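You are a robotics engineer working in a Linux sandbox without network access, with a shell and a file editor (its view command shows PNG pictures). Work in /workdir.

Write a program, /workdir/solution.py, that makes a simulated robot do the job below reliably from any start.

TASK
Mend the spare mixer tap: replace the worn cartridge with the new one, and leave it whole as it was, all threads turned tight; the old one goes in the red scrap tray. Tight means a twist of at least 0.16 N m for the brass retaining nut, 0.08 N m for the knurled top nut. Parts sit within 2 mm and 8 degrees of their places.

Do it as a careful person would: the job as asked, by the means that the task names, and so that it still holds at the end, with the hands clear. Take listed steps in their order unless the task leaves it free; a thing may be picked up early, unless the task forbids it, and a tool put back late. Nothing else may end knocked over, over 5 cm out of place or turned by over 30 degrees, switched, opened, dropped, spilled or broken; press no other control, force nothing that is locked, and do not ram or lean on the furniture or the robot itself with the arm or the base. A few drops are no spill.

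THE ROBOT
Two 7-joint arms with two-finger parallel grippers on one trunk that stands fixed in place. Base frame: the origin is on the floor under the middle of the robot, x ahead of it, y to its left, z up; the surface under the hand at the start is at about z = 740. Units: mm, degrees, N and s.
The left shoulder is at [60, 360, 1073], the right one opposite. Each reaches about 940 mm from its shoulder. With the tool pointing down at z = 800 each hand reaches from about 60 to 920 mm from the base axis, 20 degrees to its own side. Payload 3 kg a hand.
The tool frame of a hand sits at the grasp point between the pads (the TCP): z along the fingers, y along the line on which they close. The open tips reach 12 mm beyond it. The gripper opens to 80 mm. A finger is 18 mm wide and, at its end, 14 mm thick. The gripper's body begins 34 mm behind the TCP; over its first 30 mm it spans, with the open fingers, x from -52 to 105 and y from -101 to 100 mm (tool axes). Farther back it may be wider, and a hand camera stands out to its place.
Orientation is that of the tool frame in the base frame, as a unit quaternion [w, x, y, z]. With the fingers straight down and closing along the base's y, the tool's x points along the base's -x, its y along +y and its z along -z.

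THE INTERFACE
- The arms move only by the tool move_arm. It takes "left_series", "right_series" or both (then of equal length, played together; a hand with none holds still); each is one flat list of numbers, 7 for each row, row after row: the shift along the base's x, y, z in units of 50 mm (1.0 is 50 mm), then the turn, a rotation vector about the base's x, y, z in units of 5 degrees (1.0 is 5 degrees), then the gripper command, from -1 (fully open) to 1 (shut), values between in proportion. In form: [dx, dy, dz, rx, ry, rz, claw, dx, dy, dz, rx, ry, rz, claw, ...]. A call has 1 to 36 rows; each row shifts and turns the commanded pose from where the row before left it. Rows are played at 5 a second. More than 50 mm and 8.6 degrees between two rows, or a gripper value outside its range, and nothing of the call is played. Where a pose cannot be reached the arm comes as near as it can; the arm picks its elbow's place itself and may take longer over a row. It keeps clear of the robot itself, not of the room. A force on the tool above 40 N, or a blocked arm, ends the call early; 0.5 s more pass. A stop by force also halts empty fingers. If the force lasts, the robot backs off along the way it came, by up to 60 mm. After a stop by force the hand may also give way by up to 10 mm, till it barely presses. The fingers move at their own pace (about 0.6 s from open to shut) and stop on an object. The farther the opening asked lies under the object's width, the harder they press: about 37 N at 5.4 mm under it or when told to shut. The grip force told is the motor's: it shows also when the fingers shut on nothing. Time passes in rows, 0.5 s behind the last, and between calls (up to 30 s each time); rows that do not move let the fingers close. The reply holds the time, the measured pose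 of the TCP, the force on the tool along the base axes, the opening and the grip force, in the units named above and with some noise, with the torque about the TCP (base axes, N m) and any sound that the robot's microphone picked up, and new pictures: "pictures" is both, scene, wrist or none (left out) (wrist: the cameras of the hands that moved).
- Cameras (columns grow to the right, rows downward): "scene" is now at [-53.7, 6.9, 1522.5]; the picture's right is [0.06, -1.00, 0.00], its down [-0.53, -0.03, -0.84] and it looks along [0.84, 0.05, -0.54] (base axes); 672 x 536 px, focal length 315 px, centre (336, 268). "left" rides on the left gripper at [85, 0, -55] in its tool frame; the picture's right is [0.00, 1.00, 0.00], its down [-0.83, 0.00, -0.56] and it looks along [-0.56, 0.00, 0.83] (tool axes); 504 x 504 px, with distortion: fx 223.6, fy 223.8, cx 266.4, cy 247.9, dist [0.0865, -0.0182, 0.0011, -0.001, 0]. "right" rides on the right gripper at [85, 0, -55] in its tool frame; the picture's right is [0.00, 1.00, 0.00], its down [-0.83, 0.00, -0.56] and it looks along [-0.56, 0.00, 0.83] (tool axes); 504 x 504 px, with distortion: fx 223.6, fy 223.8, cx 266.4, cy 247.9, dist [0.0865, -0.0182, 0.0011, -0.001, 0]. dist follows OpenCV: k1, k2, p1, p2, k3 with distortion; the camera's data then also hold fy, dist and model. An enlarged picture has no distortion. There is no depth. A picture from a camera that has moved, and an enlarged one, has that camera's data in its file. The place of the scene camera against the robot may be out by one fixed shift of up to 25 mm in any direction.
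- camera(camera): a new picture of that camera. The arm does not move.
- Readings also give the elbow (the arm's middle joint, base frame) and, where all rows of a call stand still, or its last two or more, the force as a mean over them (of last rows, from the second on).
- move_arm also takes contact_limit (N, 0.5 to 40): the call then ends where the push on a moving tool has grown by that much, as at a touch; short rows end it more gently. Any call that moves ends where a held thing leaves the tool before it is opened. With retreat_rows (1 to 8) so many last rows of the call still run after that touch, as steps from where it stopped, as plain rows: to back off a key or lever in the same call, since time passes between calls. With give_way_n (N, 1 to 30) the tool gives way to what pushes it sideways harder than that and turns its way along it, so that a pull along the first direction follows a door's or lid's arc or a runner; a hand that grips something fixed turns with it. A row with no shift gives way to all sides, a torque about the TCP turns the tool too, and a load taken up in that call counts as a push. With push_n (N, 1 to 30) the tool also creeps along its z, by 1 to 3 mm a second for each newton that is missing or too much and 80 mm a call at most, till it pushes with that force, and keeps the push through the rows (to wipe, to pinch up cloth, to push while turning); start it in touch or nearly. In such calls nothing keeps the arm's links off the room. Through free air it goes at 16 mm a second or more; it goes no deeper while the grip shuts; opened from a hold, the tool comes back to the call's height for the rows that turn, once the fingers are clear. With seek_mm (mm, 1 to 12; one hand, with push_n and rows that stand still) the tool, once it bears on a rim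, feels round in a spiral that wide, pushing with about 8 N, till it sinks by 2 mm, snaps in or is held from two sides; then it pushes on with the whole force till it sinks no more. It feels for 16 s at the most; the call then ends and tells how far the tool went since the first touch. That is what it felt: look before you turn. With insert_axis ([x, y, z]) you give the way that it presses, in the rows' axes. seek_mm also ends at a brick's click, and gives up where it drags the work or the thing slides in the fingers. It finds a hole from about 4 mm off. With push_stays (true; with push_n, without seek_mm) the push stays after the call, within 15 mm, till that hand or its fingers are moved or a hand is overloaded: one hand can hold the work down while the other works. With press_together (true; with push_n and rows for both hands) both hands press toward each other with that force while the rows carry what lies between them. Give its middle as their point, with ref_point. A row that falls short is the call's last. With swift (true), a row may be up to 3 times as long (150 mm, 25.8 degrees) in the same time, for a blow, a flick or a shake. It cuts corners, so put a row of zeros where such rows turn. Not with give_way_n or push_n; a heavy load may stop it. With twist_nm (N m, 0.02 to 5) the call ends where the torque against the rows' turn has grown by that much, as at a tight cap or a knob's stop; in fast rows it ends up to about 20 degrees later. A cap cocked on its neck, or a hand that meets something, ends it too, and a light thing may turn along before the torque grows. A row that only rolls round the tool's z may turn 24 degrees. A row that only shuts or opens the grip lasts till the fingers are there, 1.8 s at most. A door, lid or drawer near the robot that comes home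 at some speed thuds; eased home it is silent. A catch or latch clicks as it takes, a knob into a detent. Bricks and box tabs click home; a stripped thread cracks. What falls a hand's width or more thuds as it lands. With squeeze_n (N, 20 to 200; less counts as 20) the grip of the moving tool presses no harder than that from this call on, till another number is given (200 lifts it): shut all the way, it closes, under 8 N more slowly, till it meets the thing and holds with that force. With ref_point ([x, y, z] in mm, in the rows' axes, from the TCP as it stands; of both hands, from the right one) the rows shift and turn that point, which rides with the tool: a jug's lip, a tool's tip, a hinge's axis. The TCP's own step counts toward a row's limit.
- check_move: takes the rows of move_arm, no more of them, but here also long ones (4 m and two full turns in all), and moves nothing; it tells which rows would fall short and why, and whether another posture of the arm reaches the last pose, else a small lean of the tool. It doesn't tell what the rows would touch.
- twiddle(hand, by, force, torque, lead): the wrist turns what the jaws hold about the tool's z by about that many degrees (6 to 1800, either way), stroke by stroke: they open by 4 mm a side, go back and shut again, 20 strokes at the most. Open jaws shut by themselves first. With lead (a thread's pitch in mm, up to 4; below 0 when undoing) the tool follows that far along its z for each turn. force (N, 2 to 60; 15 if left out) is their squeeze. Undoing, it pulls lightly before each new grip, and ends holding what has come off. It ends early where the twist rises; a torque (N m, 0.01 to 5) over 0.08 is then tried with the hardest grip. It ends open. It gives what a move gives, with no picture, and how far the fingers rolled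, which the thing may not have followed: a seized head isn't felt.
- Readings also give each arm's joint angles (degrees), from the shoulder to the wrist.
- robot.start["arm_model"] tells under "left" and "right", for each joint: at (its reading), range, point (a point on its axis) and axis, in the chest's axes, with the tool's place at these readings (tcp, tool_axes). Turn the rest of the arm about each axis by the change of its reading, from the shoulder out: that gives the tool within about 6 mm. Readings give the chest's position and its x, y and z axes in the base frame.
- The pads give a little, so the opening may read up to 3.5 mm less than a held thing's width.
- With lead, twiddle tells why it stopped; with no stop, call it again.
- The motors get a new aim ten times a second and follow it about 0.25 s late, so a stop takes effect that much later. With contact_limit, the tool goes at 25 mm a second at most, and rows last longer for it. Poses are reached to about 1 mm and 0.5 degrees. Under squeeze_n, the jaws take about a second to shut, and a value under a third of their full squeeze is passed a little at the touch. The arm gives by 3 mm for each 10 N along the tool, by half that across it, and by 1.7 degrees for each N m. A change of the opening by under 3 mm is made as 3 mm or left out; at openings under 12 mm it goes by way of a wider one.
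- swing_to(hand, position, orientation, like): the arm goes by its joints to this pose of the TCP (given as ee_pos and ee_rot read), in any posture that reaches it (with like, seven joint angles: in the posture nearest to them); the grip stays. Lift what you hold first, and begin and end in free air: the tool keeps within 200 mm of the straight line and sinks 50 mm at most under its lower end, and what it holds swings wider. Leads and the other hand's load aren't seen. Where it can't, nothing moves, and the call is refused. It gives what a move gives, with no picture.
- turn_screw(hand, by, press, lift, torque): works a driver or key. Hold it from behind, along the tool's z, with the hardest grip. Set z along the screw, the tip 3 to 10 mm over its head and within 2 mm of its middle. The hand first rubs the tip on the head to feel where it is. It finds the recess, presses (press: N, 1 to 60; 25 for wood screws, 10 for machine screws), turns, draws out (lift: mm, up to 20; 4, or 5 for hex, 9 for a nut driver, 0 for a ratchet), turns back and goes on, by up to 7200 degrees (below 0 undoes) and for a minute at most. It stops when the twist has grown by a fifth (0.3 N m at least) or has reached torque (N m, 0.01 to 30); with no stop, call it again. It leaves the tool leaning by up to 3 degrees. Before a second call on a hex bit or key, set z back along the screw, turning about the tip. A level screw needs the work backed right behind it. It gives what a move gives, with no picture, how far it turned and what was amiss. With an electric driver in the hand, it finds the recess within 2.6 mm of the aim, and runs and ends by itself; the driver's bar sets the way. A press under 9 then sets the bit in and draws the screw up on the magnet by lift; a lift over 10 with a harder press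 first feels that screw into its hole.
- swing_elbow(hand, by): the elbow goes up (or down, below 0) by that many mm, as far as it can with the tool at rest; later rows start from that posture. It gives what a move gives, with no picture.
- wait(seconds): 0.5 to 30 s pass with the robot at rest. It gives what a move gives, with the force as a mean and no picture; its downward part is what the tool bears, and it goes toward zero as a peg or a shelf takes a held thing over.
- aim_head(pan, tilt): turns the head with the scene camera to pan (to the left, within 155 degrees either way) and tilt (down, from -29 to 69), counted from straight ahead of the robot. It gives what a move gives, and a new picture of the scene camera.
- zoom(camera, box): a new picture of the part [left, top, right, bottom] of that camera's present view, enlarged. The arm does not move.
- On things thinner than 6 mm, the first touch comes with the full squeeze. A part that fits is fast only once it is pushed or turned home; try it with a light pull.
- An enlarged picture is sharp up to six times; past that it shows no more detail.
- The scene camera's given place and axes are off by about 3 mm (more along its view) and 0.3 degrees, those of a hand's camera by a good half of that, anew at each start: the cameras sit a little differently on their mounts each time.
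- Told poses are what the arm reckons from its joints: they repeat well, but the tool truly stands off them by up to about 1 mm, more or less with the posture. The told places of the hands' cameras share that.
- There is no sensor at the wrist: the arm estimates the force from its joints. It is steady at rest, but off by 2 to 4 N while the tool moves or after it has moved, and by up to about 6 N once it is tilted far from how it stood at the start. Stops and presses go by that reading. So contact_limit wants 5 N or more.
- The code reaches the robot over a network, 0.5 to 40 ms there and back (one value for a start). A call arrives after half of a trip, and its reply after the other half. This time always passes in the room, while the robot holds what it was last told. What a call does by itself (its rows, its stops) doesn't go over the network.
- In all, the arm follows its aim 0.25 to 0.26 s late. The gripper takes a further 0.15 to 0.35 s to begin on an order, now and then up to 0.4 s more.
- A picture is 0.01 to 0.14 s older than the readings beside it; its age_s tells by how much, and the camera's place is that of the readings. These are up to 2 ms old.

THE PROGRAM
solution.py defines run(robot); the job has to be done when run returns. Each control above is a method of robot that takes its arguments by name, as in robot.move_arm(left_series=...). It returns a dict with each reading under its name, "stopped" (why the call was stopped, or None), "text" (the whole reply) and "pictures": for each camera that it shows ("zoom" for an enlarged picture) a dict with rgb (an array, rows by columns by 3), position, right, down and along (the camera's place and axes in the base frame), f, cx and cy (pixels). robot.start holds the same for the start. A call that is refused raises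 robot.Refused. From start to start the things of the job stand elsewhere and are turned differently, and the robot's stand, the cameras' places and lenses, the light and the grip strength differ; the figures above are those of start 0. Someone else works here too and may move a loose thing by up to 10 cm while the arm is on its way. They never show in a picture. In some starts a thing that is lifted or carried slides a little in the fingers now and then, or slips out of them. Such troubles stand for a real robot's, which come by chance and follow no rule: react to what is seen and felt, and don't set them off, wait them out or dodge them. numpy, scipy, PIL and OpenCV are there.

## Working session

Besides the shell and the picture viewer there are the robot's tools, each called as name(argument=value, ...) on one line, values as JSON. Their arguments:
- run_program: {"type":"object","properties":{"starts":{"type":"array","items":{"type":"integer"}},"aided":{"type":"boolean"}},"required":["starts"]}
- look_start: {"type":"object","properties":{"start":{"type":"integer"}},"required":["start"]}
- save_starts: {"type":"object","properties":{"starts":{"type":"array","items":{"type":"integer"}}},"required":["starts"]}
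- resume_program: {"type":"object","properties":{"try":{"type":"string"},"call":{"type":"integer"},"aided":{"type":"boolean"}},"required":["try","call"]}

Start 0 reads:
clock: 0.0
left_ee_pos: [536.2, 336.0, 1077.3]
left_ee_rot: [0.0, 0.0, 1.0, 0.0]
left_ft_force: [0.0, 0.0, 0.0]
left_torque: [0.0, 0.0, 0.0]
left_width: 80.0
left_grip_force: 0.1
left_joint angles: [1.0, -12.3, 1.9, 131.4, 0.4, 60.9, 2.5]
left_elbow: [73.0, 356.8, 1399.0]
right_ee_pos: [500.5, -143.1, 1107.8]
right_ee_rot: [0.0, -0.001, 1.0, 0.0]
right_ft_force: [0.0, 0.0, 0.0]
right_torque: [0.0, 0.0, 0.0]
right_width: 80.0
right_grip_force: 0.0
right_joint angles: [19.4, -11.3, 6.4, 125.8, 1.4, 65.5, 25.1]
right_elbow: [73.9, -344.9, 1398.9]
chest position: [0.1, 0.0, 1073.0]
chest axes: [[1.0, 0.0004, 0.0], [-0.0004, 1.0, 0.0], [0.0, 0.0, 1.0]]
head pan, tilt: [3.6, 32.4]
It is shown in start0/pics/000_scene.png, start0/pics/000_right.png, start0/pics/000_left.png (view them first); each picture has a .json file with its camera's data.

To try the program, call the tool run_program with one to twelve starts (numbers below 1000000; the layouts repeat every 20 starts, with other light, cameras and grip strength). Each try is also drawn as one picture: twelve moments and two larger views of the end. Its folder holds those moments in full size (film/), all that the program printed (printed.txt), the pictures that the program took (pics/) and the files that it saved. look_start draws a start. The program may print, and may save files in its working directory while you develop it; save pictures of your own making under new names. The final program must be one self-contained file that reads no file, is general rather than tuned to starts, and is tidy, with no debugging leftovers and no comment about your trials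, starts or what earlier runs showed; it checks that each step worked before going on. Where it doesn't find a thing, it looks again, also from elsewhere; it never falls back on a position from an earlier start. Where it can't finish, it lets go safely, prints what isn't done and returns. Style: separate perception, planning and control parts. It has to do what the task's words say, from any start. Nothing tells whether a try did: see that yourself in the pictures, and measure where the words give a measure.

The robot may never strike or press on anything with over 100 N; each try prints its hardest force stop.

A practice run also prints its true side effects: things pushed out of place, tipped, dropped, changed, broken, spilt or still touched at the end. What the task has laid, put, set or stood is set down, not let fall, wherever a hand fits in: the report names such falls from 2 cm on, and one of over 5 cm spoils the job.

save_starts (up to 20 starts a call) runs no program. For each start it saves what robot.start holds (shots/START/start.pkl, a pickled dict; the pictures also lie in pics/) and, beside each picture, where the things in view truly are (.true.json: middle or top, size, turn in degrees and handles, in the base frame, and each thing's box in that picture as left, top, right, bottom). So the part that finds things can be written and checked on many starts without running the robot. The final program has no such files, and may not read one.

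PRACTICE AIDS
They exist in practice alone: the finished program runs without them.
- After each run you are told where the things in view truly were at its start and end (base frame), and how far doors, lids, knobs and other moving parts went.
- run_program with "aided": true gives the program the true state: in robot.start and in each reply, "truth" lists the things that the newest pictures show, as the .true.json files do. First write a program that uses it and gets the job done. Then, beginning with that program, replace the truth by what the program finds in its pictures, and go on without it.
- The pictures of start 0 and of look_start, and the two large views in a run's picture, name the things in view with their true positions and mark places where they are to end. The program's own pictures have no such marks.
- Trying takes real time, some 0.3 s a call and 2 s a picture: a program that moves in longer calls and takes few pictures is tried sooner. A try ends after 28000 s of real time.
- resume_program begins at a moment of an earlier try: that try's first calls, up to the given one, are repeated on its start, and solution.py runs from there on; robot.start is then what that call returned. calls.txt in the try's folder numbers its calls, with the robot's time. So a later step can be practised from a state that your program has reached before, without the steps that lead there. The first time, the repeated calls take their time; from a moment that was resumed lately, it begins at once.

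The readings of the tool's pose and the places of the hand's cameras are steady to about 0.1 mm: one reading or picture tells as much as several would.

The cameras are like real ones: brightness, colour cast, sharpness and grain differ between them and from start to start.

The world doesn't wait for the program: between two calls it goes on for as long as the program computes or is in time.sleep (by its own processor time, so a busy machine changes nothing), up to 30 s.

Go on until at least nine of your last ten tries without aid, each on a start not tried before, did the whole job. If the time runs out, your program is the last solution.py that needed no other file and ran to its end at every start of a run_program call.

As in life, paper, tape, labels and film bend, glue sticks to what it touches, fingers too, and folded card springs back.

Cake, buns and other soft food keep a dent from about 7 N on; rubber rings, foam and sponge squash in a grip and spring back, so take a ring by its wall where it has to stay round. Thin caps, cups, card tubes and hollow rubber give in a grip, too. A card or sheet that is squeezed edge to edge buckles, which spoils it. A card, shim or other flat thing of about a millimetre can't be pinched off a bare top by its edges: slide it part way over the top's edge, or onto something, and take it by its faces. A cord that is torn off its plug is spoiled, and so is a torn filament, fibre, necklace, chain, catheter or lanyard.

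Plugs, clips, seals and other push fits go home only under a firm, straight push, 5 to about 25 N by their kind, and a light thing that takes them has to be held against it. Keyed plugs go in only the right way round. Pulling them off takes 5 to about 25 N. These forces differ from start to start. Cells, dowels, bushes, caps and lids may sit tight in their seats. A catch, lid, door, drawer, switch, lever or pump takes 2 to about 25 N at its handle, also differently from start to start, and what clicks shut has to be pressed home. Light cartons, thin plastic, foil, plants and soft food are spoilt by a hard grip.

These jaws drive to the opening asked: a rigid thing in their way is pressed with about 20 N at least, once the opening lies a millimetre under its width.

```bash
cd /workdir; ls -laR . | head -50; cat start0/pics/*.json; nproc; python3 -V
```

```text
.:
total 16
drwxr-xr-x  4 agent agent 4096 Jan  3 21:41 .
drwxr-xr-x 22 root  root  4096 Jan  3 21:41 ..
drwxr-xr-x  2 agent agent 4096 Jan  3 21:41 pics
drwxr-xr-x  3 agent agent 4096 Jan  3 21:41 start0

./pics:
total 8
drwxr-xr-x 2 agent agent 4096 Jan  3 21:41 .
drwxr-xr-x 4 agent agent 4096 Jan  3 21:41 ..

./start0:
total 12
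drwxr-xr-x 3 agent agent 4096 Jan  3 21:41 .
drwxr-xr-x 4 agent agent 4096 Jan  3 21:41 ..
drwxr-xr-x 2 agent agent 4096 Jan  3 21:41 pics

./start0/pics:
total 1176
drwxr-xr-x 2 agent agent   4096 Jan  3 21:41 .
drwxr-xr-x 3 agent agent   4096 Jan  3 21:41 ..
-rw-r--r-- 1 agent agent    270 Jan  1  1970 000_left.json
-rw-r--r-- 1 agent agent 318390 Jan  1  1970 000_left.png
-rw-r--r-- 1 agent agent    270 Jan  1  1970 000_right.json
-rw-r--r-- 1 agent agent 381035 Jan  1  1970 000_right.png
-rw-r--r-- 1 agent agent    192 Jan  1  1970 000_scene.json
-rw-r--r-- 1 agent agent 478117 Jan  1  1970 000_scene.png
{"position": [451.0, 336.2, 1131.8], "right": [0.0001, 1.0, 0.0012], "down": [0.8269, -0.0008, 0.5622], "along": [0.5622, 0.0009, -0.827], "f": 223.6, "cx": 266.4, "cy": 247.9, "fy": 223.8, "dist": [0.0865, -0.0182, 0.0011, -0.001, 0], "model": "radial", "age_s": 0.121}{"position": [414.7, -142.7, 1162.4], "right": [-0.0008, 1.0, 0.0011], "down": [0.8267, -0.0, 0.5626], "along": [0.5626, 0.0014, -0.8267], "f": 223.6, "cx": 266.4, "cy": 247.9, "fy": 223.8, "dist": [0.0865, -0.0182, 0.0011, -0.001, 0], "model": "radial", "age_s": 0.108}{"position": [-53.7, 6.9, 1522.5], "right": [0.0627, -0.998, 0.0], "down": [-0.5346, -0.0336, -0.8444], "along": [0.8427, 0.053, -0.5357], "f": 315.2, "cx": 336.0, "cy": 268.0, "age_s": 0.133}2
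Python 3.13.15
```

View /workdir/start0/pics/000_scene.png

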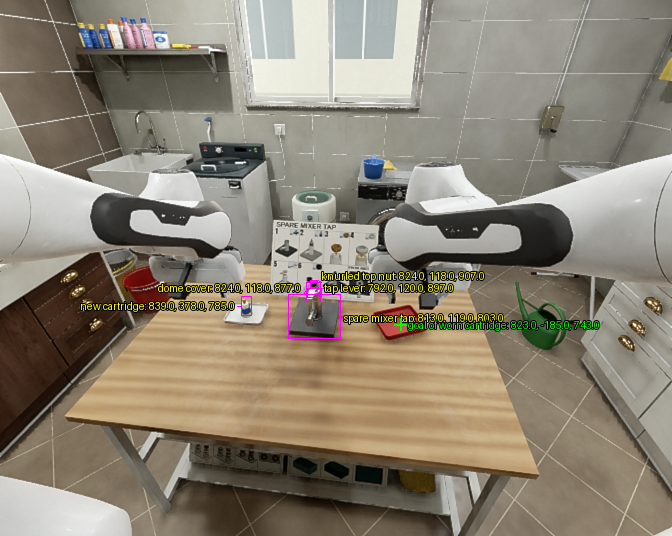

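View /workdir/start0/pics/000_right.png

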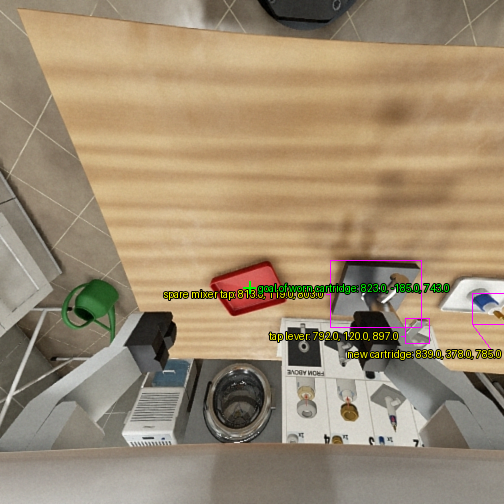

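View /workdir/start0/pics/000_left.png

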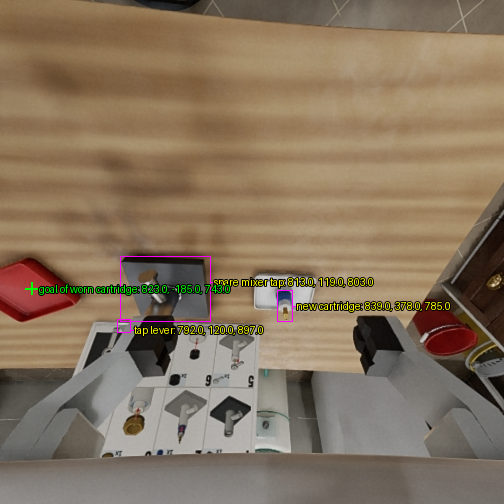

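save_starts(starts=[0,1,2,3,4,5,6,7,8,9])

```text
shots/0: start.pkl, pics/000_scene.true.json, pics/000_right.true.json, pics/000_left.true.json
shots/1: start.pkl, pics/000_scene.true.json, pics/000_right.true.json, pics/000_left.true.json
shots/2: start.pkl, pics/000_scene.true.json, pics/000_right.true.json, pics/000_left.true.json
shots/3: start.pkl, pics/000_scene.true.json, pics/000_right.true.json, pics/000_left.true.json
shots/4: start.pkl, pics/000_scene.true.json, pics/000_right.true.json, pics/000_left.true.json
shots/5: start.pkl, pics/000_scene.true.json, pics/000_right.true.json, pics/000_left.true.json
shots/6: start.pkl, pics/000_scene.true.json, pics/000_right.true.json, pics/000_left.true.json
shots/7: start.pkl, pics/000_scene.true.json, pics/000_right.true.json, pics/000_left.true.json
shots/8: start.pkl, pics/000_scene.true.json, pics/000_right.true.json, pics/000_left.true.json
shots/9: start.pkl, pics/000_scene.true.json, pics/000_right.true.json, pics/000_left.true.json
```

```bash
cd /workdir; cat > solution.py <<'EOF'
import numpy as np, json
from PIL import Image
def run(robot):
    s = robot.start
    for k,v in s.items():
        if k!='pictures': print(k, v)
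    for i,b in enumerate([[265,210,385,310],[268,215,328,265],[322,215,382,265],[268,255,328,305],[322,255,382,305],[280,275,350,345],[220,285,275,335]]):
        r = robot.zoom(camera='scene', box=b)
        print(r['text'])
EOF
```

```text
(no output)
```

run_program(starts=[0], aided=true)

```text
start 0: the program ran to its end; ended at 0 s after 7 calls; force stops 0; side effects: none; picture: runs/002_start0/film.png
truly, at the start (base frame, mm): spare mixer tap middle [813.0, 119.0, 803.0], turned -93.0 degrees; new cartridge middle [839.0, 378.0, 785.0], turned -93.0 degrees; tap lever middle [792.0, 120.0, 897.0], turned -93.0 degrees; dome cover middle [824.0, 118.0, 877.0], turned -93.0 degrees; knurled top nut middle [824.0, 118.0, 907.0], turned -93.0 degrees; red scrap tray top [823.0, -185.0, 743.0], turned -68.0 degrees
truly, at the end (base frame, mm): spare mixer tap middle [813.0, 119.0, 803.0], turned -93.0 degrees; new cartridge middle [839.0, 378.0, 785.0], turned -93.0 degrees; tap lever middle [792.0, 120.0, 897.0], turned -93.0 degrees; dome cover middle [824.0, 118.0, 877.0], turned -93.0 degrees; knurled top nut middle [824.0, 118.0, 907.0], turned -93.0 degrees; red scrap tray top [823.0, -185.0, 743.0], turned -68.0 degrees
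60.0, 192.0, 128.0], 'yaw': -93.0, 'tilt': 0, 'foot_top_z': [739.0, 867.0]}, {'name': 'new cartridge', 'centre': [839.0, 378.0, 785.0], 'size': [35.0, 35.0, 82.0], 'yaw': -93.0, 'tilt': 0, 'foot_top_z': [744.0, 826.0]}, {'name': 'tap lever', 'centre': [792.0, 120.0, 897.0], 'size': [42.0, 106.0, 23.0], 'yaw': -93.0, 'tilt': 2, 'foot_top_z': [884.0, 910.0]}, {'name': 'dome cover', 'centre': [824.0, 118.0, 877.0], 'size': [49.0, 49.0, 18.0], 'yaw': -93.0, 'tilt': 0, 'foot_top_z': [868.0, 886.0]}, {'name': 'knurled top nut', 'centre': [824.0, 118.0, 907.0], 'size': [23.0, 23.0, 14.0], 'yaw': -93.0, 'tilt': 0, 'foot_top_z': [900.0, 914.0]}, {'name': 'red scrap tray', 'top': [823.0, -185.0, 743.0], 'size': [150.0, 120.0], 'yaw': -68.0}]
arm_model {'left': {'at': [0.96, -12.27, 1.86, 131.42, 0.45, 60.86, 2.55], 'range': [[-164.0, 164.0], [-99.0, 99.0], [-164.0, 164.0], [6.0, 174.0], [-164.0, 164.0], [-33.0, 179.0], [-209.0, 119.0]], 'point': [[60.0, 360.0, 0.0], [60.0, 360.0, 0.0], [-7.2, 361.1, 308.8], [73.4, 357.1, 326.3], [448.5, 339.7, 211.3], [448.5, 339.7, 211.3], [536.4, 335.8, 104.3]], 'axis': [[0.0, 0.0, -1.0], [0.0168, 0.9999, 0.0], [0.2125, -0.0036, -0.9771], [0.0484, 0.9988, 0.0069], [-0.8725, 0.039, 0.4871], [0.0446, 0.999, 0.0001], [0.0002, -0.0001, 1.0]], 'slides': [False, False, False, False, False, False, False], 'tcp': [536.4, 335.8, 4.3], 'tool_axes': [[-1.0, 0.0002, 0.0002], [0.0002, 1.0, 0.0001], [-0.0002, 0.0001, -1.0]]}, 'right': {'at': [19.36, -11.34, 6.43, 125.8, 1.39, 65.48, 25.05], 'range': [[-164.0, 164.0], [-99.0, 99.0], [-164.0, 164.0], [6.0, 174.0], [-164.0, 164.0], [-33.0, 179.0], [-209.0, 119.0]], 'point': [[60.0, -360.0, 0.0], [60.0, -360.0, 0.0], [1.4, -380.6, 309.8], [74.1, -345.2, 326.0], [420.7, -180.7, 241.6], [420.7, -180.7, 241.6], [500.4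, -143.4, 134.7]], 'axis': [[0.0, 0.0, 1.0], [-0.3316, 0.9434, 0.0], [-0.1856, -0.0652, 0.9805], [-0.4331, 0.9011, -0.022], [0.824, 0.3859, -0.415], [-0.4241, 0.9056, 0.0], [0.0001, 0.0, -1.0]], 'slides': [False, False, False, False, False, False, False], 'tcp': [500.4, -143.4, 34.7], 'tool_axes': [[-1.0, -0.0007, -0.0001], [-0.0007, 1.0, 0.0], [0.0001, 0.0, -1.0]]}}
5.36 times; it has an f, cx and cy of its own
10.72 times; it has an f, cx and cy of its own
10.72 times; it has an f, cx and cy of its own
10.72 times; it has an f, cx and cy of its own
10.72 times; it has an f, cx and cy of its own
7.66 times; it has an f, cx and cy of its own
10.72 times; it has an f, cx and cy of its own
```

```bash
cd /workdir; ls -R runs/002_start0; head -c 3000 runs/002_start0/printed.txt; for i in 0 1 2 3 4 5 6 7 8 9; do echo; echo == $i; python3 -c "
import json
for t in json.load(open('shots/$i/pics/000_scene.true.json')): print(t)
"; done
```

```text
runs/002_start0:
calls.txt
film
film.png
pics
printed.txt
solution.py

runs/002_start0/film:
00_0s.png
01_0s.png
02_0s.png
03_0s.png
04_0s.png
05_0s.png
06_0s.png
07_0s.png
08_0s.png
09_0s.png
10_0s.png
11_0s.png

runs/002_start0/pics:
000_left.json
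000_left.png
000_right.json
000_right.png
000_scene.json
000_scene.png
001_zoom.json
001_zoom.png
002_zoom.json
002_zoom.png
003_zoom.json
003_zoom.png
004_zoom.json
004_zoom.png
005_zoom.json
005_zoom.png
006_zoom.json
006_zoom.png
007_zoom.json
007_zoom.png
stopped None
text clock: 0.0
left_ee_pos: [536.2, 336.0, 1077.3]
left_ee_rot: [0.0, 0.0, 1.0, 0.0]
left_ft_force: [0.0, 0.0, 0.0]
left_torque: [0.0, 0.0, 0.0]
left_width: 80.0
left_grip_force: 0.1
left_joint angles: [1.0, -12.3, 1.9, 131.4, 0.4, 60.9, 2.5]
left_elbow: [73.0, 356.8, 1399.0]
right_ee_pos: [500.5, -143.1, 1107.8]
right_ee_rot: [0.0, -0.001, 1.0, 0.0]
right_ft_force: [0.0, 0.0, 0.0]
right_torque: [0.0, 0.0, 0.0]
right_width: 80.0
right_grip_force: 0.0
right_joint angles: [19.4, -11.3, 6.4, 125.8, 1.4, 65.5, 25.1]
right_elbow: [73.9, -344.9, 1398.9]
chest position: [0.1, 0.0, 1073.0]
chest axes: [[1.0, 0.0004, 0.0], [-0.0004, 1.0, 0.0], [0.0, 0.0, 1.0]]
head pan, tilt: [3.6, 32.4]
clock 0.0
left_ee_pos [536.2, 336.0, 1077.3]
left_ee_rot [0.0, 0.0, 1.0, 0.0]
left_ft_force [0.0, 0.0, 0.0]
left_torque [0.0, 0.0, 0.0]
left_width 80.0
left_grip_force 0.1
left_joint angles [1.0, -12.3, 1.9, 131.4, 0.4, 60.9, 2.5]
left_elbow [73.0, 356.8, 1399.0]
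right_ee_pos [500.5, -143.1, 1107.8]
right_ee_rot [0.0, -0.001, 1.0, 0.0]
right_ft_force [0.0, 0.0, 0.0]
right_torque [0.0, 0.0, 0.0]
right_width 80.0
right_grip_force 0.0
right_joint angles [19.4, -11.3, 6.4, 125.8, 1.4, 65.5, 25.1]
right_elbow [73.9, -344.9, 1398.9]
chest position [0.1, 0.0, 1073.0]
chest axes [[1.0, 0.0004, 0.0], [-0.0004, 1.0, 0.0], [0.0, 0.0, 1.0]]
head pan, tilt [3.6, 32.4]
truth [{'name': 'spare mixer tap', 'centre': [813.0, 119.0, 803.0], 'size': [160.0, 192.0, 128.0], 'yaw': -93.0, 'tilt': 0, 'foot_top_z': [739.0, 867.0]}, {'name': 'new cartridge', 'centre': [839.0, 378.0, 785.0], 'size': [35.0, 35.0, 82.0], 'yaw': -93.0, 'tilt': 0, 'foot_top_z': [744.0, 826.0]}, {'name': 'tap lever', 'centre': [792.0, 120.0, 897.0], 'size': [42.0, 106.0, 23.0], 'yaw': -93.0, 'tilt': 2, 'foot_top_z': [884.0, 910.0]}, {'name': 'dome cover', 'centre': [824.0, 118.0, 877.0], 'size': [49.0, 49.0, 18.0], 'yaw': -93.0, 'tilt': 0, 'foot_top_z': [868.0, 886.0]}, {'name': 'knurled top nut', 'centre': [824.0, 118.0, 907.0], 'size': [23.0, 23.0, 14.0], 'yaw': -93.0, 'tilt': 0, 'foot_top_z': [900.0, 914.0]}, {'name': 'red scrap tray', 'top': [823.0, -185.0, 743.0], 'size': [150.0, 120.0], 'yaw': -68.0}]
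arm_model {'left': {'at': [0.96, -12.27, 1.86, 131.42, 0.45, 60.86, 2.55], 'range': [[-164.0, 164.0], [-99.0, 99.0], [-164.0, 164.0], [6.0, 174.0], [-164.0, 164.0], [-33.0, 179.0], [-209.0, 119.0]], 'point': [[60.0, 360.0, 0.0], [60.0, 360.0, 0.0], [-7.2, 361.1, 308.8], [73.4, 357.1, 326.3], [448.5, 339.7, 211.3], [448.5, 339.7, 211.3], [536.4, 335.8, 104.3]], 'axis': [[0.0, 0.0, -1.0], [0.0168, 0.9999, 0.0], [0.2125, -0.0036, -0.9771], [0.0484, 0.9988, 0.0069], [-0.8725, 0.039, 0.4871], [0.0446, 0.999, 0.0001], [0.0002, -0.0001, 1.0]], 'slides': [False, False, False, False, False, False, False], 'tcp': [536.4, 335.8, 4.3], 'tool_axes': [[-1.0, 0.0002, 0.0002], [0.0002, 1.0, 0.0001], [-0.0002, 0.0001, -1.0]]}, 'right': {'at': [19.36, -11.34, 6.43, 125.8, 1.39, 65.48, 25.05], 'range': [[-164.0, 164.0], [
== 0
time_s
things

== 1
time_s
things

== 2
time_s
things

== 3
time_s
things

== 4
time_s
things

== 5
time_s
things

== 6
time_s
things

== 7
time_s
things

== 8
time_s
things

== 9
time_s
things
```

View /workdir/runs/002_start0/pics/001_zoom.png

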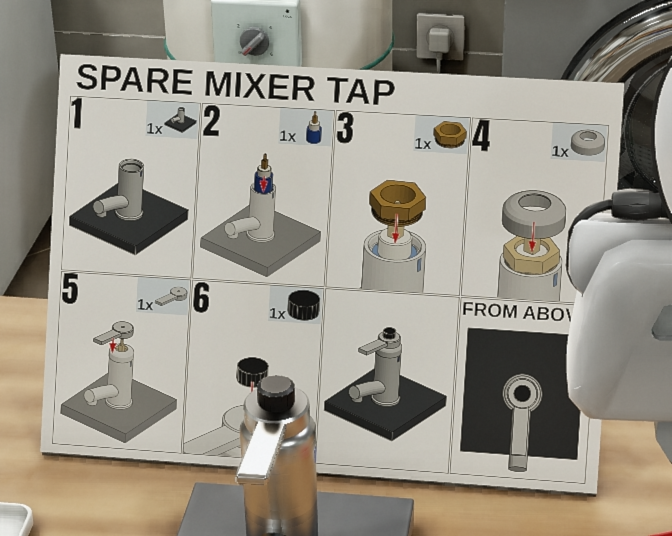

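View /workdir/runs/002_start0/pics/006_zoom.png

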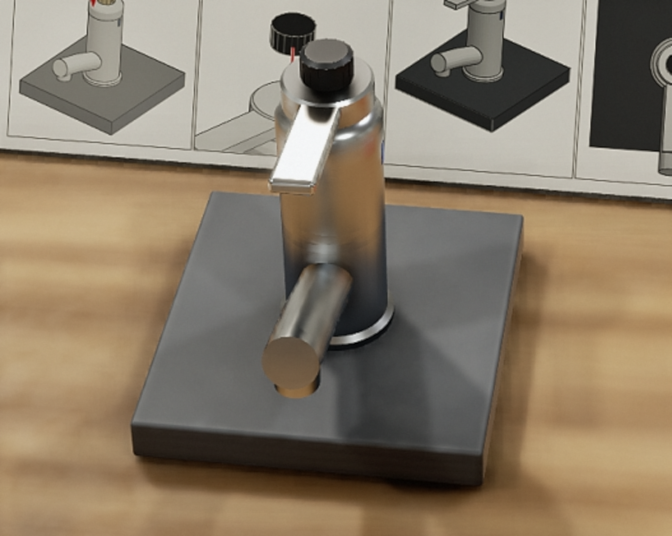

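View /workdir/runs/002_start0/pics/007_zoom.png

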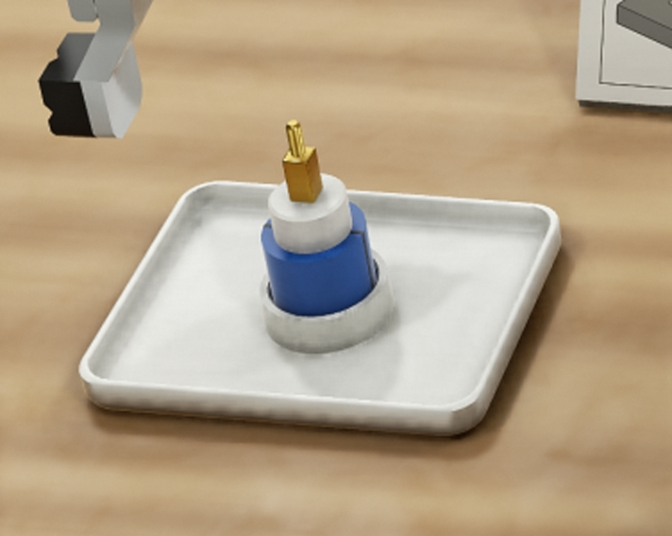

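View /workdir/runs/002_start0/film.png

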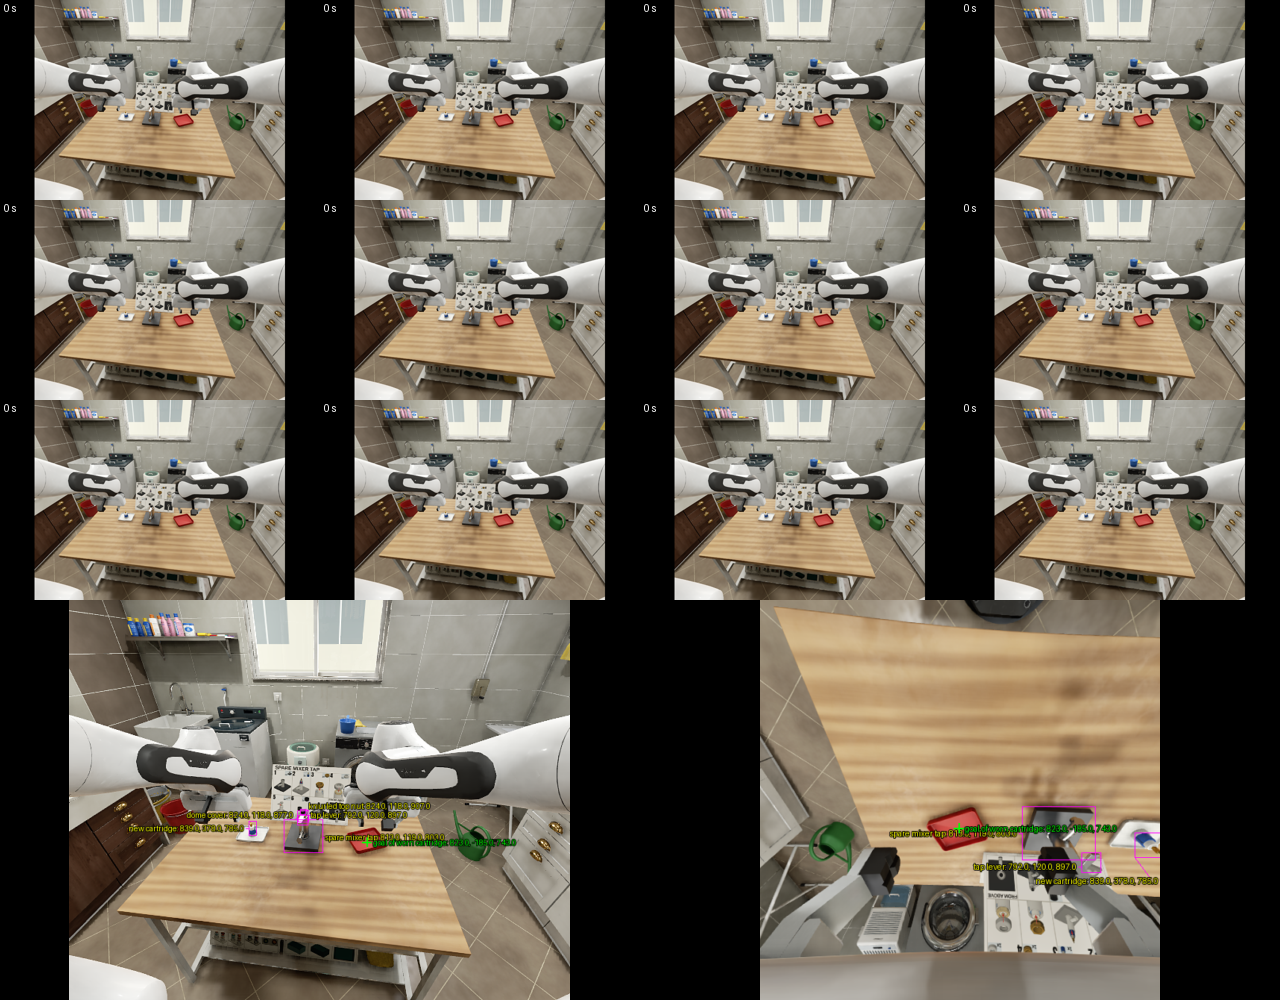

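```bash
cd /workdir; for i in 0 1 2 3 4 5 6 7 8 9; do echo == $i; python3 -c "
import json,pickle
s=pickle.load(open('shots/$i/start.pkl','rb'))
print(s['left_ee_pos'],s['right_ee_pos'],s['chest position'],s['head pan, tilt'])
for t in json.load(open('shots/$i/pics/000_scene.true.json'))['things']: print({k:v for k,v in t.items() if k!='box'})
"; done
```

```text
== 0
[536.2, 336.0, 1077.3] [500.5, -143.1, 1107.8] [0.1, 0.0, 1073.0] [3.6, 32.4]
{'name': 'spare mixer tap', 'centre': [813.0, 119.0, 803.0], 'size': [160.0, 192.0, 128.0], 'yaw': -93.0, 'tilt': 0, 'foot_top_z': [739.0, 867.0]}
{'name': 'new cartridge', 'centre': [839.0, 378.0, 785.0], 'size': [35.0, 35.0, 82.0], 'yaw': -93.0, 'tilt': 0, 'foot_top_z': [744.0, 826.0]}
{'name': 'tap lever', 'centre': [792.0, 120.0, 897.0], 'size': [42.0, 106.0, 23.0], 'yaw': -93.0, 'tilt': 2, 'foot_top_z': [884.0, 910.0]}
{'name': 'dome cover', 'centre': [824.0, 118.0, 877.0], 'size': [49.0, 49.0, 18.0], 'yaw': -93.0, 'tilt': 0, 'foot_top_z': [868.0, 886.0]}
{'name': 'knurled top nut', 'centre': [824.0, 118.0, 907.0], 'size': [23.0, 23.0, 14.0], 'yaw': -93.0, 'tilt': 0, 'foot_top_z': [900.0, 914.0]}
{'name': 'red scrap tray', 'top': [823.0, -185.0, 743.0], 'size': [150.0, 120.0], 'yaw': -68.0}
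== 1
[548.5, 289.4, 1121.4] [644.2, -117.4, 1151.4] [0.0, 0.1, 1073.1] [5.9, 41.8]
{'name': 'spare mixer tap', 'centre': [723.0, 177.0, 799.0], 'size': [160.0, 192.0, 128.0], 'yaw': -83.0, 'tilt': 0, 'foot_top_z': [735.0, 863.0]}
{'name': 'new cartridge', 'centre': [703.0, 431.0, 781.0], 'size': [35.0, 35.0, 82.0], 'yaw': -87.0, 'tilt': 0, 'foot_top_z': [740.0, 822.0]}
{'name': 'tap lever', 'centre': [702.0, 174.0, 892.0], 'size': [42.0, 106.0, 23.0], 'yaw': -83.0, 'tilt': 2, 'foot_top_z': [879.0, 905.0]}
{'name': 'dome cover', 'centre': [734.0, 178.0, 872.0], 'size': [49.0, 49.0, 18.0], 'yaw': -83.0, 'tilt': 0, 'foot_top_z': [863.0, 881.0]}
{'name': 'knurled top nut', 'centre': [734.0, 178.0, 902.0], 'size': [23.0, 23.0, 14.0], 'yaw': -83.0, 'tilt': 0, 'foot_top_z': [896.0, 909.0]}
{'name': 'red scrap tray', 'top': [751.0, -114.0, 739.0], 'size': [150.0, 120.0], 'yaw': -81.0}
{'name': 'scrap tray', 'centre': [751.0, -114.0, 747.0], 'size': [160.0, 130.0, 25.0], 'yaw': -81.0, 'tilt': 0, 'foot_top_z': [735.0, 760.0]}
{'name': 'spares tray', 'centre': [703.0, 431.0, 744.0], 'size': [140.0, 110.0, 18.0], 'yaw': -87.0, 'tilt': 0, 'foot_top_z': [735.0, 753.0]}
== 2
[468.4, 222.5, 1110.5] [550.3, -135.7, 1085.6] [-0.0, 0.1, 1073.0] [-0.8, 39.4]
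{'name': 'spare mixer tap', 'centre': [799.0, 135.0, 813.0], 'size': [160.0, 192.0, 128.0], 'yaw': -92.0, 'tilt': 0, 'foot_top_z': [749.0, 877.0]}
{'name': 'new cartridge', 'centre': [824.0, 402.0, 795.0], 'size': [35.0, 35.0, 82.0], 'yaw': -81.0, 'tilt': 0, 'foot_top_z': [754.0, 836.0]}
{'name': 'tap lever', 'centre': [778.0, 136.0, 907.0], 'size': [42.0, 106.0, 23.0], 'yaw': -92.0, 'tilt': 2, 'foot_top_z': [894.0, 920.0]}
{'name': 'dome cover', 'centre': [810.0, 135.0, 887.0], 'size': [49.0, 49.0, 18.0], 'yaw': -92.0, 'tilt': 0, 'foot_top_z': [878.0, 896.0]}
{'name': 'knurled top nut', 'centre': [810.0, 135.0, 917.0], 'size': [23.0, 23.0, 14.0], 'yaw': -92.0, 'tilt': 0, 'foot_top_z': [910.0, 924.0]}
{'name': 'red scrap tray', 'top': [806.0, -174.0, 753.0], 'size': [150.0, 120.0], 'yaw': -99.0}
{'name': 'scrap tray', 'centre': [806.0, -174.0, 762.0], 'size': [160.0, 130.0, 25.0], 'yaw': -99.0, 'tilt': 0, 'foot_top_z': [749.0, 774.0]}
== 3
[445.6, 277.0, 1104.5] [549.6, -154.9, 1126.5] [-0.1, -0.1, 1073.1] [2.5, 42.1]
{'name': 'spare mixer tap', 'centre': [734.0, 190.0, 800.0], 'size': [160.0, 192.0, 128.0], 'yaw': -91.0, 'tilt': 0, 'foot_top_z': [736.0, 864.0]}
{'name': 'new cartridge', 'centre': [747.0, 453.0, 782.0], 'size': [35.0, 35.0, 82.0], 'yaw': -90.0, 'tilt': 0, 'foot_top_z': [741.0, 823.0]}
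{'name': 'tap lever', 'centre': [713.0, 190.0, 894.0], 'size': [42.0, 106.0, 23.0], 'yaw': -91.0, 'tilt': 2, 'foot_top_z': [880.0, 907.0]}
{'name': 'dome cover', 'centre': [745.0, 189.0, 873.0], 'size': [49.0, 49.0, 18.0], 'yaw': -91.0, 'tilt': 0, 'foot_top_z': [864.0, 883.0]}
{'name': 'knurled top nut', 'centre': [745.0, 189.0, 904.0], 'size': [23.0, 23.0, 14.0], 'yaw': -91.0, 'tilt': 0, 'foot_top_z': [897.0, 911.0]}
{'name': 'red scrap tray', 'top': [750.0, -121.0, 740.0], 'size': [150.0, 120.0], 'yaw': -72.0}
{'name': 'scrap tray', 'centre': [750.0, -121.0, 749.0], 'size': [160.0, 130.0, 25.0], 'yaw': -72.0, 'tilt': 0, 'foot_top_z': [736.0, 761.0]}
== 4
[502.0, 251.3, 1137.8] [658.3, -215.8, 1105.3] [-0.0, 0.1, 1072.8] [1.9, 39.9]
{'name': 'spare mixer tap', 'centre': [812.0, 121.0, 794.0], 'size': [160.0, 192.0, 128.0], 'yaw': -95.0, 'tilt': 0, 'foot_top_z': [730.0, 858.0]}
{'name': 'new cartridge', 'centre': [844.0, 381.0, 776.0], 'size': [35.0, 35.0, 82.0], 'yaw': -92.0, 'tilt': 0, 'foot_top_z': [735.0, 817.0]}
{'name': 'tap lever', 'centre': [791.0, 123.0, 887.0], 'size': [42.0, 106.0, 23.0], 'yaw': -95.0, 'tilt': 2, 'foot_top_z': [874.0, 900.0]}
{'name': 'dome cover', 'centre': [823.0, 120.0, 867.0], 'size': [49.0, 49.0, 18.0], 'yaw': -95.0, 'tilt': 0, 'foot_top_z': [858.0, 876.0]}
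{'name': 'knurled top nut', 'centre': [823.0, 120.0, 898.0], 'size': [23.0, 23.0, 14.0], 'yaw': -95.0, 'tilt': 0, 'foot_top_z': [891.0, 904.0]}
{'name': 'red scrap tray', 'top': [811.0, -179.0, 734.0], 'size': [150.0, 120.0], 'yaw': -113.0}
{'name': 'scrap tray', 'centre': [811.0, -179.0, 742.0], 'size': [160.0, 130.0, 25.0], 'yaw': -113.0, 'tilt': 0, 'foot_top_z': [730.0, 755.0]}
== 5
[470.9, 280.0, 1142.5] [505.7, -208.6, 1174.4] [0.0, -0.0, 1073.2] [-1.3, 43.1]
{'name': 'spare mixer tap', 'centre': [804.0, 114.0, 812.0], 'size': [160.0, 192.0, 128.0], 'yaw': -92.0, 'tilt': 0, 'foot_top_z': [748.0, 876.0]}
{'name': 'new cartridge', 'centre': [819.0, 380.0, 794.0], 'size': [35.0, 35.0, 82.0], 'yaw': -89.0, 'tilt': 0, 'foot_top_z': [753.0, 835.0]}
{'name': 'tap lever', 'centre': [783.0, 115.0, 905.0], 'size': [42.0, 106.0, 23.0], 'yaw': -92.0, 'tilt': 2, 'foot_top_z': [892.0, 918.0]}
{'name': 'dome cover', 'centre': [815.0, 114.0, 885.0], 'size': [49.0, 49.0, 18.0], 'yaw': -92.0, 'tilt': 0, 'foot_top_z': [876.0, 894.0]}
{'name': 'knurled top nut', 'centre': [815.0, 114.0, 916.0], 'size': [23.0, 23.0, 14.0], 'yaw': -92.0, 'tilt': 0, 'foot_top_z': [909.0, 922.0]}
{'name': 'red scrap tray', 'top': [829.0, -186.0, 752.0], 'size': [150.0, 120.0], 'yaw': -83.0}
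== 6
[565.3, 246.6, 1131.0] [499.7, -234.3, 1142.7] [0.1, -0.2, 1072.8] [-3.8, 30.1]
{'name': 'spare mixer tap', 'centre': [741.0, 75.0, 802.0], 'size': [160.0, 192.0, 128.0], 'yaw': -90.0, 'tilt': 0, 'foot_top_z': [738.0, 866.0]}
{'name': 'new cartridge', 'centre': [754.0, 346.0, 784.0], 'size': [35.0, 35.0, 82.0], 'yaw': -84.0, 'tilt': 0, 'foot_top_z': [743.0, 825.0]}
{'name': 'tap lever', 'centre': [720.0, 75.0, 895.0], 'size': [42.0, 106.0, 23.0], 'yaw': -90.0, 'tilt': 2, 'foot_top_z': [882.0, 908.0]}
{'name': 'dome cover', 'centre': [753.0, 75.0, 875.0], 'size': [49.0, 49.0, 18.0], 'yaw': -90.0, 'tilt': 0, 'foot_top_z': [866.0, 884.0]}
{'name': 'knurled top nut', 'centre': [753.0, 75.0, 905.0], 'size': [23.0, 23.0, 14.0], 'yaw': -90.0, 'tilt': 0, 'foot_top_z': [899.0, 912.0]}
{'name': 'red scrap tray', 'top': [778.0, -212.0, 742.0], 'size': [150.0, 120.0], 'yaw': -95.0}
{'name': 'spares tray', 'centre': [754.0, 346.0, 747.0], 'size': [140.0, 110.0, 18.0], 'yaw': -84.0, 'tilt': 0, 'foot_top_z': [738.0, 756.0]}
== 7
[536.6, 284.6, 1166.4] [510.5, -123.5, 1067.1] [-0.0, -0.2, 1073.0] [5.6, 43.0]
{'name': 'spare mixer tap', 'centre': [673.0, 99.0, 810.0], 'size': [160.0, 192.0, 128.0], 'yaw': -91.0, 'tilt': 0, 'foot_top_z': [746.0, 874.0]}
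{'name': 'new cartridge', 'centre': [692.0, 387.0, 792.0], 'size': [35.0, 35.0, 82.0], 'yaw': -87.0, 'tilt': 0, 'foot_top_z': [751.0, 833.0]}
{'name': 'tap lever', 'centre': [652.0, 100.0, 903.0], 'size': [42.0, 106.0, 23.0], 'yaw': -91.0, 'tilt': 2, 'foot_top_z': [890.0, 916.0]}
{'name': 'dome cover', 'centre': [684.0, 99.0, 883.0], 'size': [49.0, 49.0, 18.0], 'yaw': -91.0, 'tilt': 0, 'foot_top_z': [874.0, 892.0]}
{'name': 'knurled top nut', 'centre': [684.0, 99.0, 914.0], 'size': [23.0, 23.0, 14.0], 'yaw': -91.0, 'tilt': 0, 'foot_top_z': [907.0, 921.0]}
{'name': 'red scrap tray', 'top': [699.0, -193.0, 750.0], 'size': [150.0, 120.0], 'yaw': -95.0}
{'name': 'scrap tray', 'centre': [699.0, -193.0, 759.0], 'size': [160.0, 130.0, 25.0], 'yaw': -95.0, 'tilt': 0, 'foot_top_z': [746.0, 771.0]}
== 8
[525.7, 268.1, 1069.1] [521.1, -174.7, 1097.3] [-0.1, 0.0, 1073.1] [2.4, 43.4]
{'name': 'spare mixer tap', 'centre': [687.0, 71.0, 809.0], 'size': [160.0, 192.0, 128.0], 'yaw': -92.0, 'tilt': 0, 'foot_top_z': [745.0, 873.0]}
{'name': 'new cartridge', 'centre': [711.0, 342.0, 791.0], 'size': [35.0, 35.0, 82.0], 'yaw': -88.0, 'tilt': 0, 'foot_top_z': [750.0, 832.0]}
{'name': 'tap lever', 'centre': [666.0, 72.0, 902.0], 'size': [42.0, 106.0, 23.0], 'yaw': -92.0, 'tilt': 2, 'foot_top_z': [889.0, 915.0]}
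{'name': 'dome cover', 'centre': [698.0, 71.0, 882.0], 'size': [49.0, 49.0, 18.0], 'yaw': -92.0, 'tilt': 0, 'foot_top_z': [873.0, 891.0]}
{'name': 'knurled top nut', 'centre': [698.0, 71.0, 913.0], 'size': [23.0, 23.0, 14.0], 'yaw': -92.0, 'tilt': 0, 'foot_top_z': [906.0, 920.0]}
{'name': 'red scrap tray', 'top': [703.0, -237.0, 749.0], 'size': [150.0, 120.0], 'yaw': -105.0}
{'name': 'spares tray', 'centre': [711.0, 342.0, 754.0], 'size': [140.0, 110.0, 18.0], 'yaw': -88.0, 'tilt': 0, 'foot_top_z': [745.0, 763.0]}
{'name': 'scrap tray', 'centre': [703.0, -237.0, 758.0], 'size': [160.0, 130.0, 25.0], 'yaw': -105.0, 'tilt': 0, 'foot_top_z': [745.0, 770.0]}
== 9
[451.1, 423.3, 1084.2] [409.1, -35.8, 1082.3] [0.0, -0.1, 1072.9] [-0.7, 32.7]
{'name': 'spare mixer tap', 'centre': [691.0, 305.0, 799.0], 'size': [160.0, 192.0, 128.0], 'yaw': -85.0, 'tilt': 0, 'foot_top_z': [735.0, 863.0]}
{'name': 'new cartridge', 'centre': [682.0, 577.0, 781.0], 'size': [35.0, 35.0, 82.0], 'yaw': -76.0, 'tilt': 0, 'foot_top_z': [740.0, 822.0]}
{'name': 'tap lever', 'centre': [670.0, 303.0, 892.0], 'size': [42.0, 106.0, 23.0], 'yaw': -85.0, 'tilt': 2, 'foot_top_z': [879.0, 905.0]}
{'name': 'dome cover', 'centre': [703.0, 305.0, 872.0], 'size': [49.0, 49.0, 18.0], 'yaw': -85.0, 'tilt': 0, 'foot_top_z': [863.0, 881.0]}
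{'name': 'knurled top nut', 'centre': [703.0, 305.0, 902.0], 'size': [23.0, 23.0, 14.0], 'yaw': -85.0, 'tilt': 0, 'foot_top_z': [896.0, 909.0]}
{'name': 'red scrap tray', 'top': [749.0, 7.0, 739.0], 'size': [150.0, 120.0], 'yaw': -92.0}
{'name': 'spares tray', 'centre': [682.0, 577.0, 744.0], 'size': [140.0, 110.0, 18.0], 'yaw': -76.0, 'tilt': 0, 'foot_top_z': [735.0, 753.0]}
```

```bash
cd /workdir; mkdir -p tmp; cat > mont.py <<'EOF'
import sys
from PIL import Image, ImageDraw
def mont(files, out, cols=3, w=None, labels=True):
    ims=[Image.open(f).convert('RGB') if isinstance(f,str) else Image.fromarray(f) for f in files]
    if w: ims=[i.resize((w,int(i.height*w/i.width)),Image.LANCZOS) for i in ims]
    W=max(i.width for i in ims);H=max(i.height for i in ims)
    rows=(len(ims)+cols-1)//cols
    M=Image.new('RGB',(W*cols,H*rows))
    for k,i in enumerate(ims):
        M.paste(i,((k%cols)*W,(k//cols)*H))
        if labels and isinstance(files[k],str): ImageDraw.Draw(M).text(((k%cols)*W+3,(k//cols)*H+3),'/'.join(files[k].split('/')[-3:]),fill=(255,255,0))
    M.save(out)
if __name__=='__main__':
    mont(sys.argv[4:],sys.argv[1],int(sys.argv[2]),int(sys.argv[3]) or None)
EOF
python3 mont.py tmp/m.png 3 0 shots/{1,2,3,4,5,6,7,8,9}/pics/000_scene.png; python3 mont.py tmp/m2.png 2 0 runs/002_start0/pics/00{2,3,4,5}_zoom.png
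```

```text
(no output)
```

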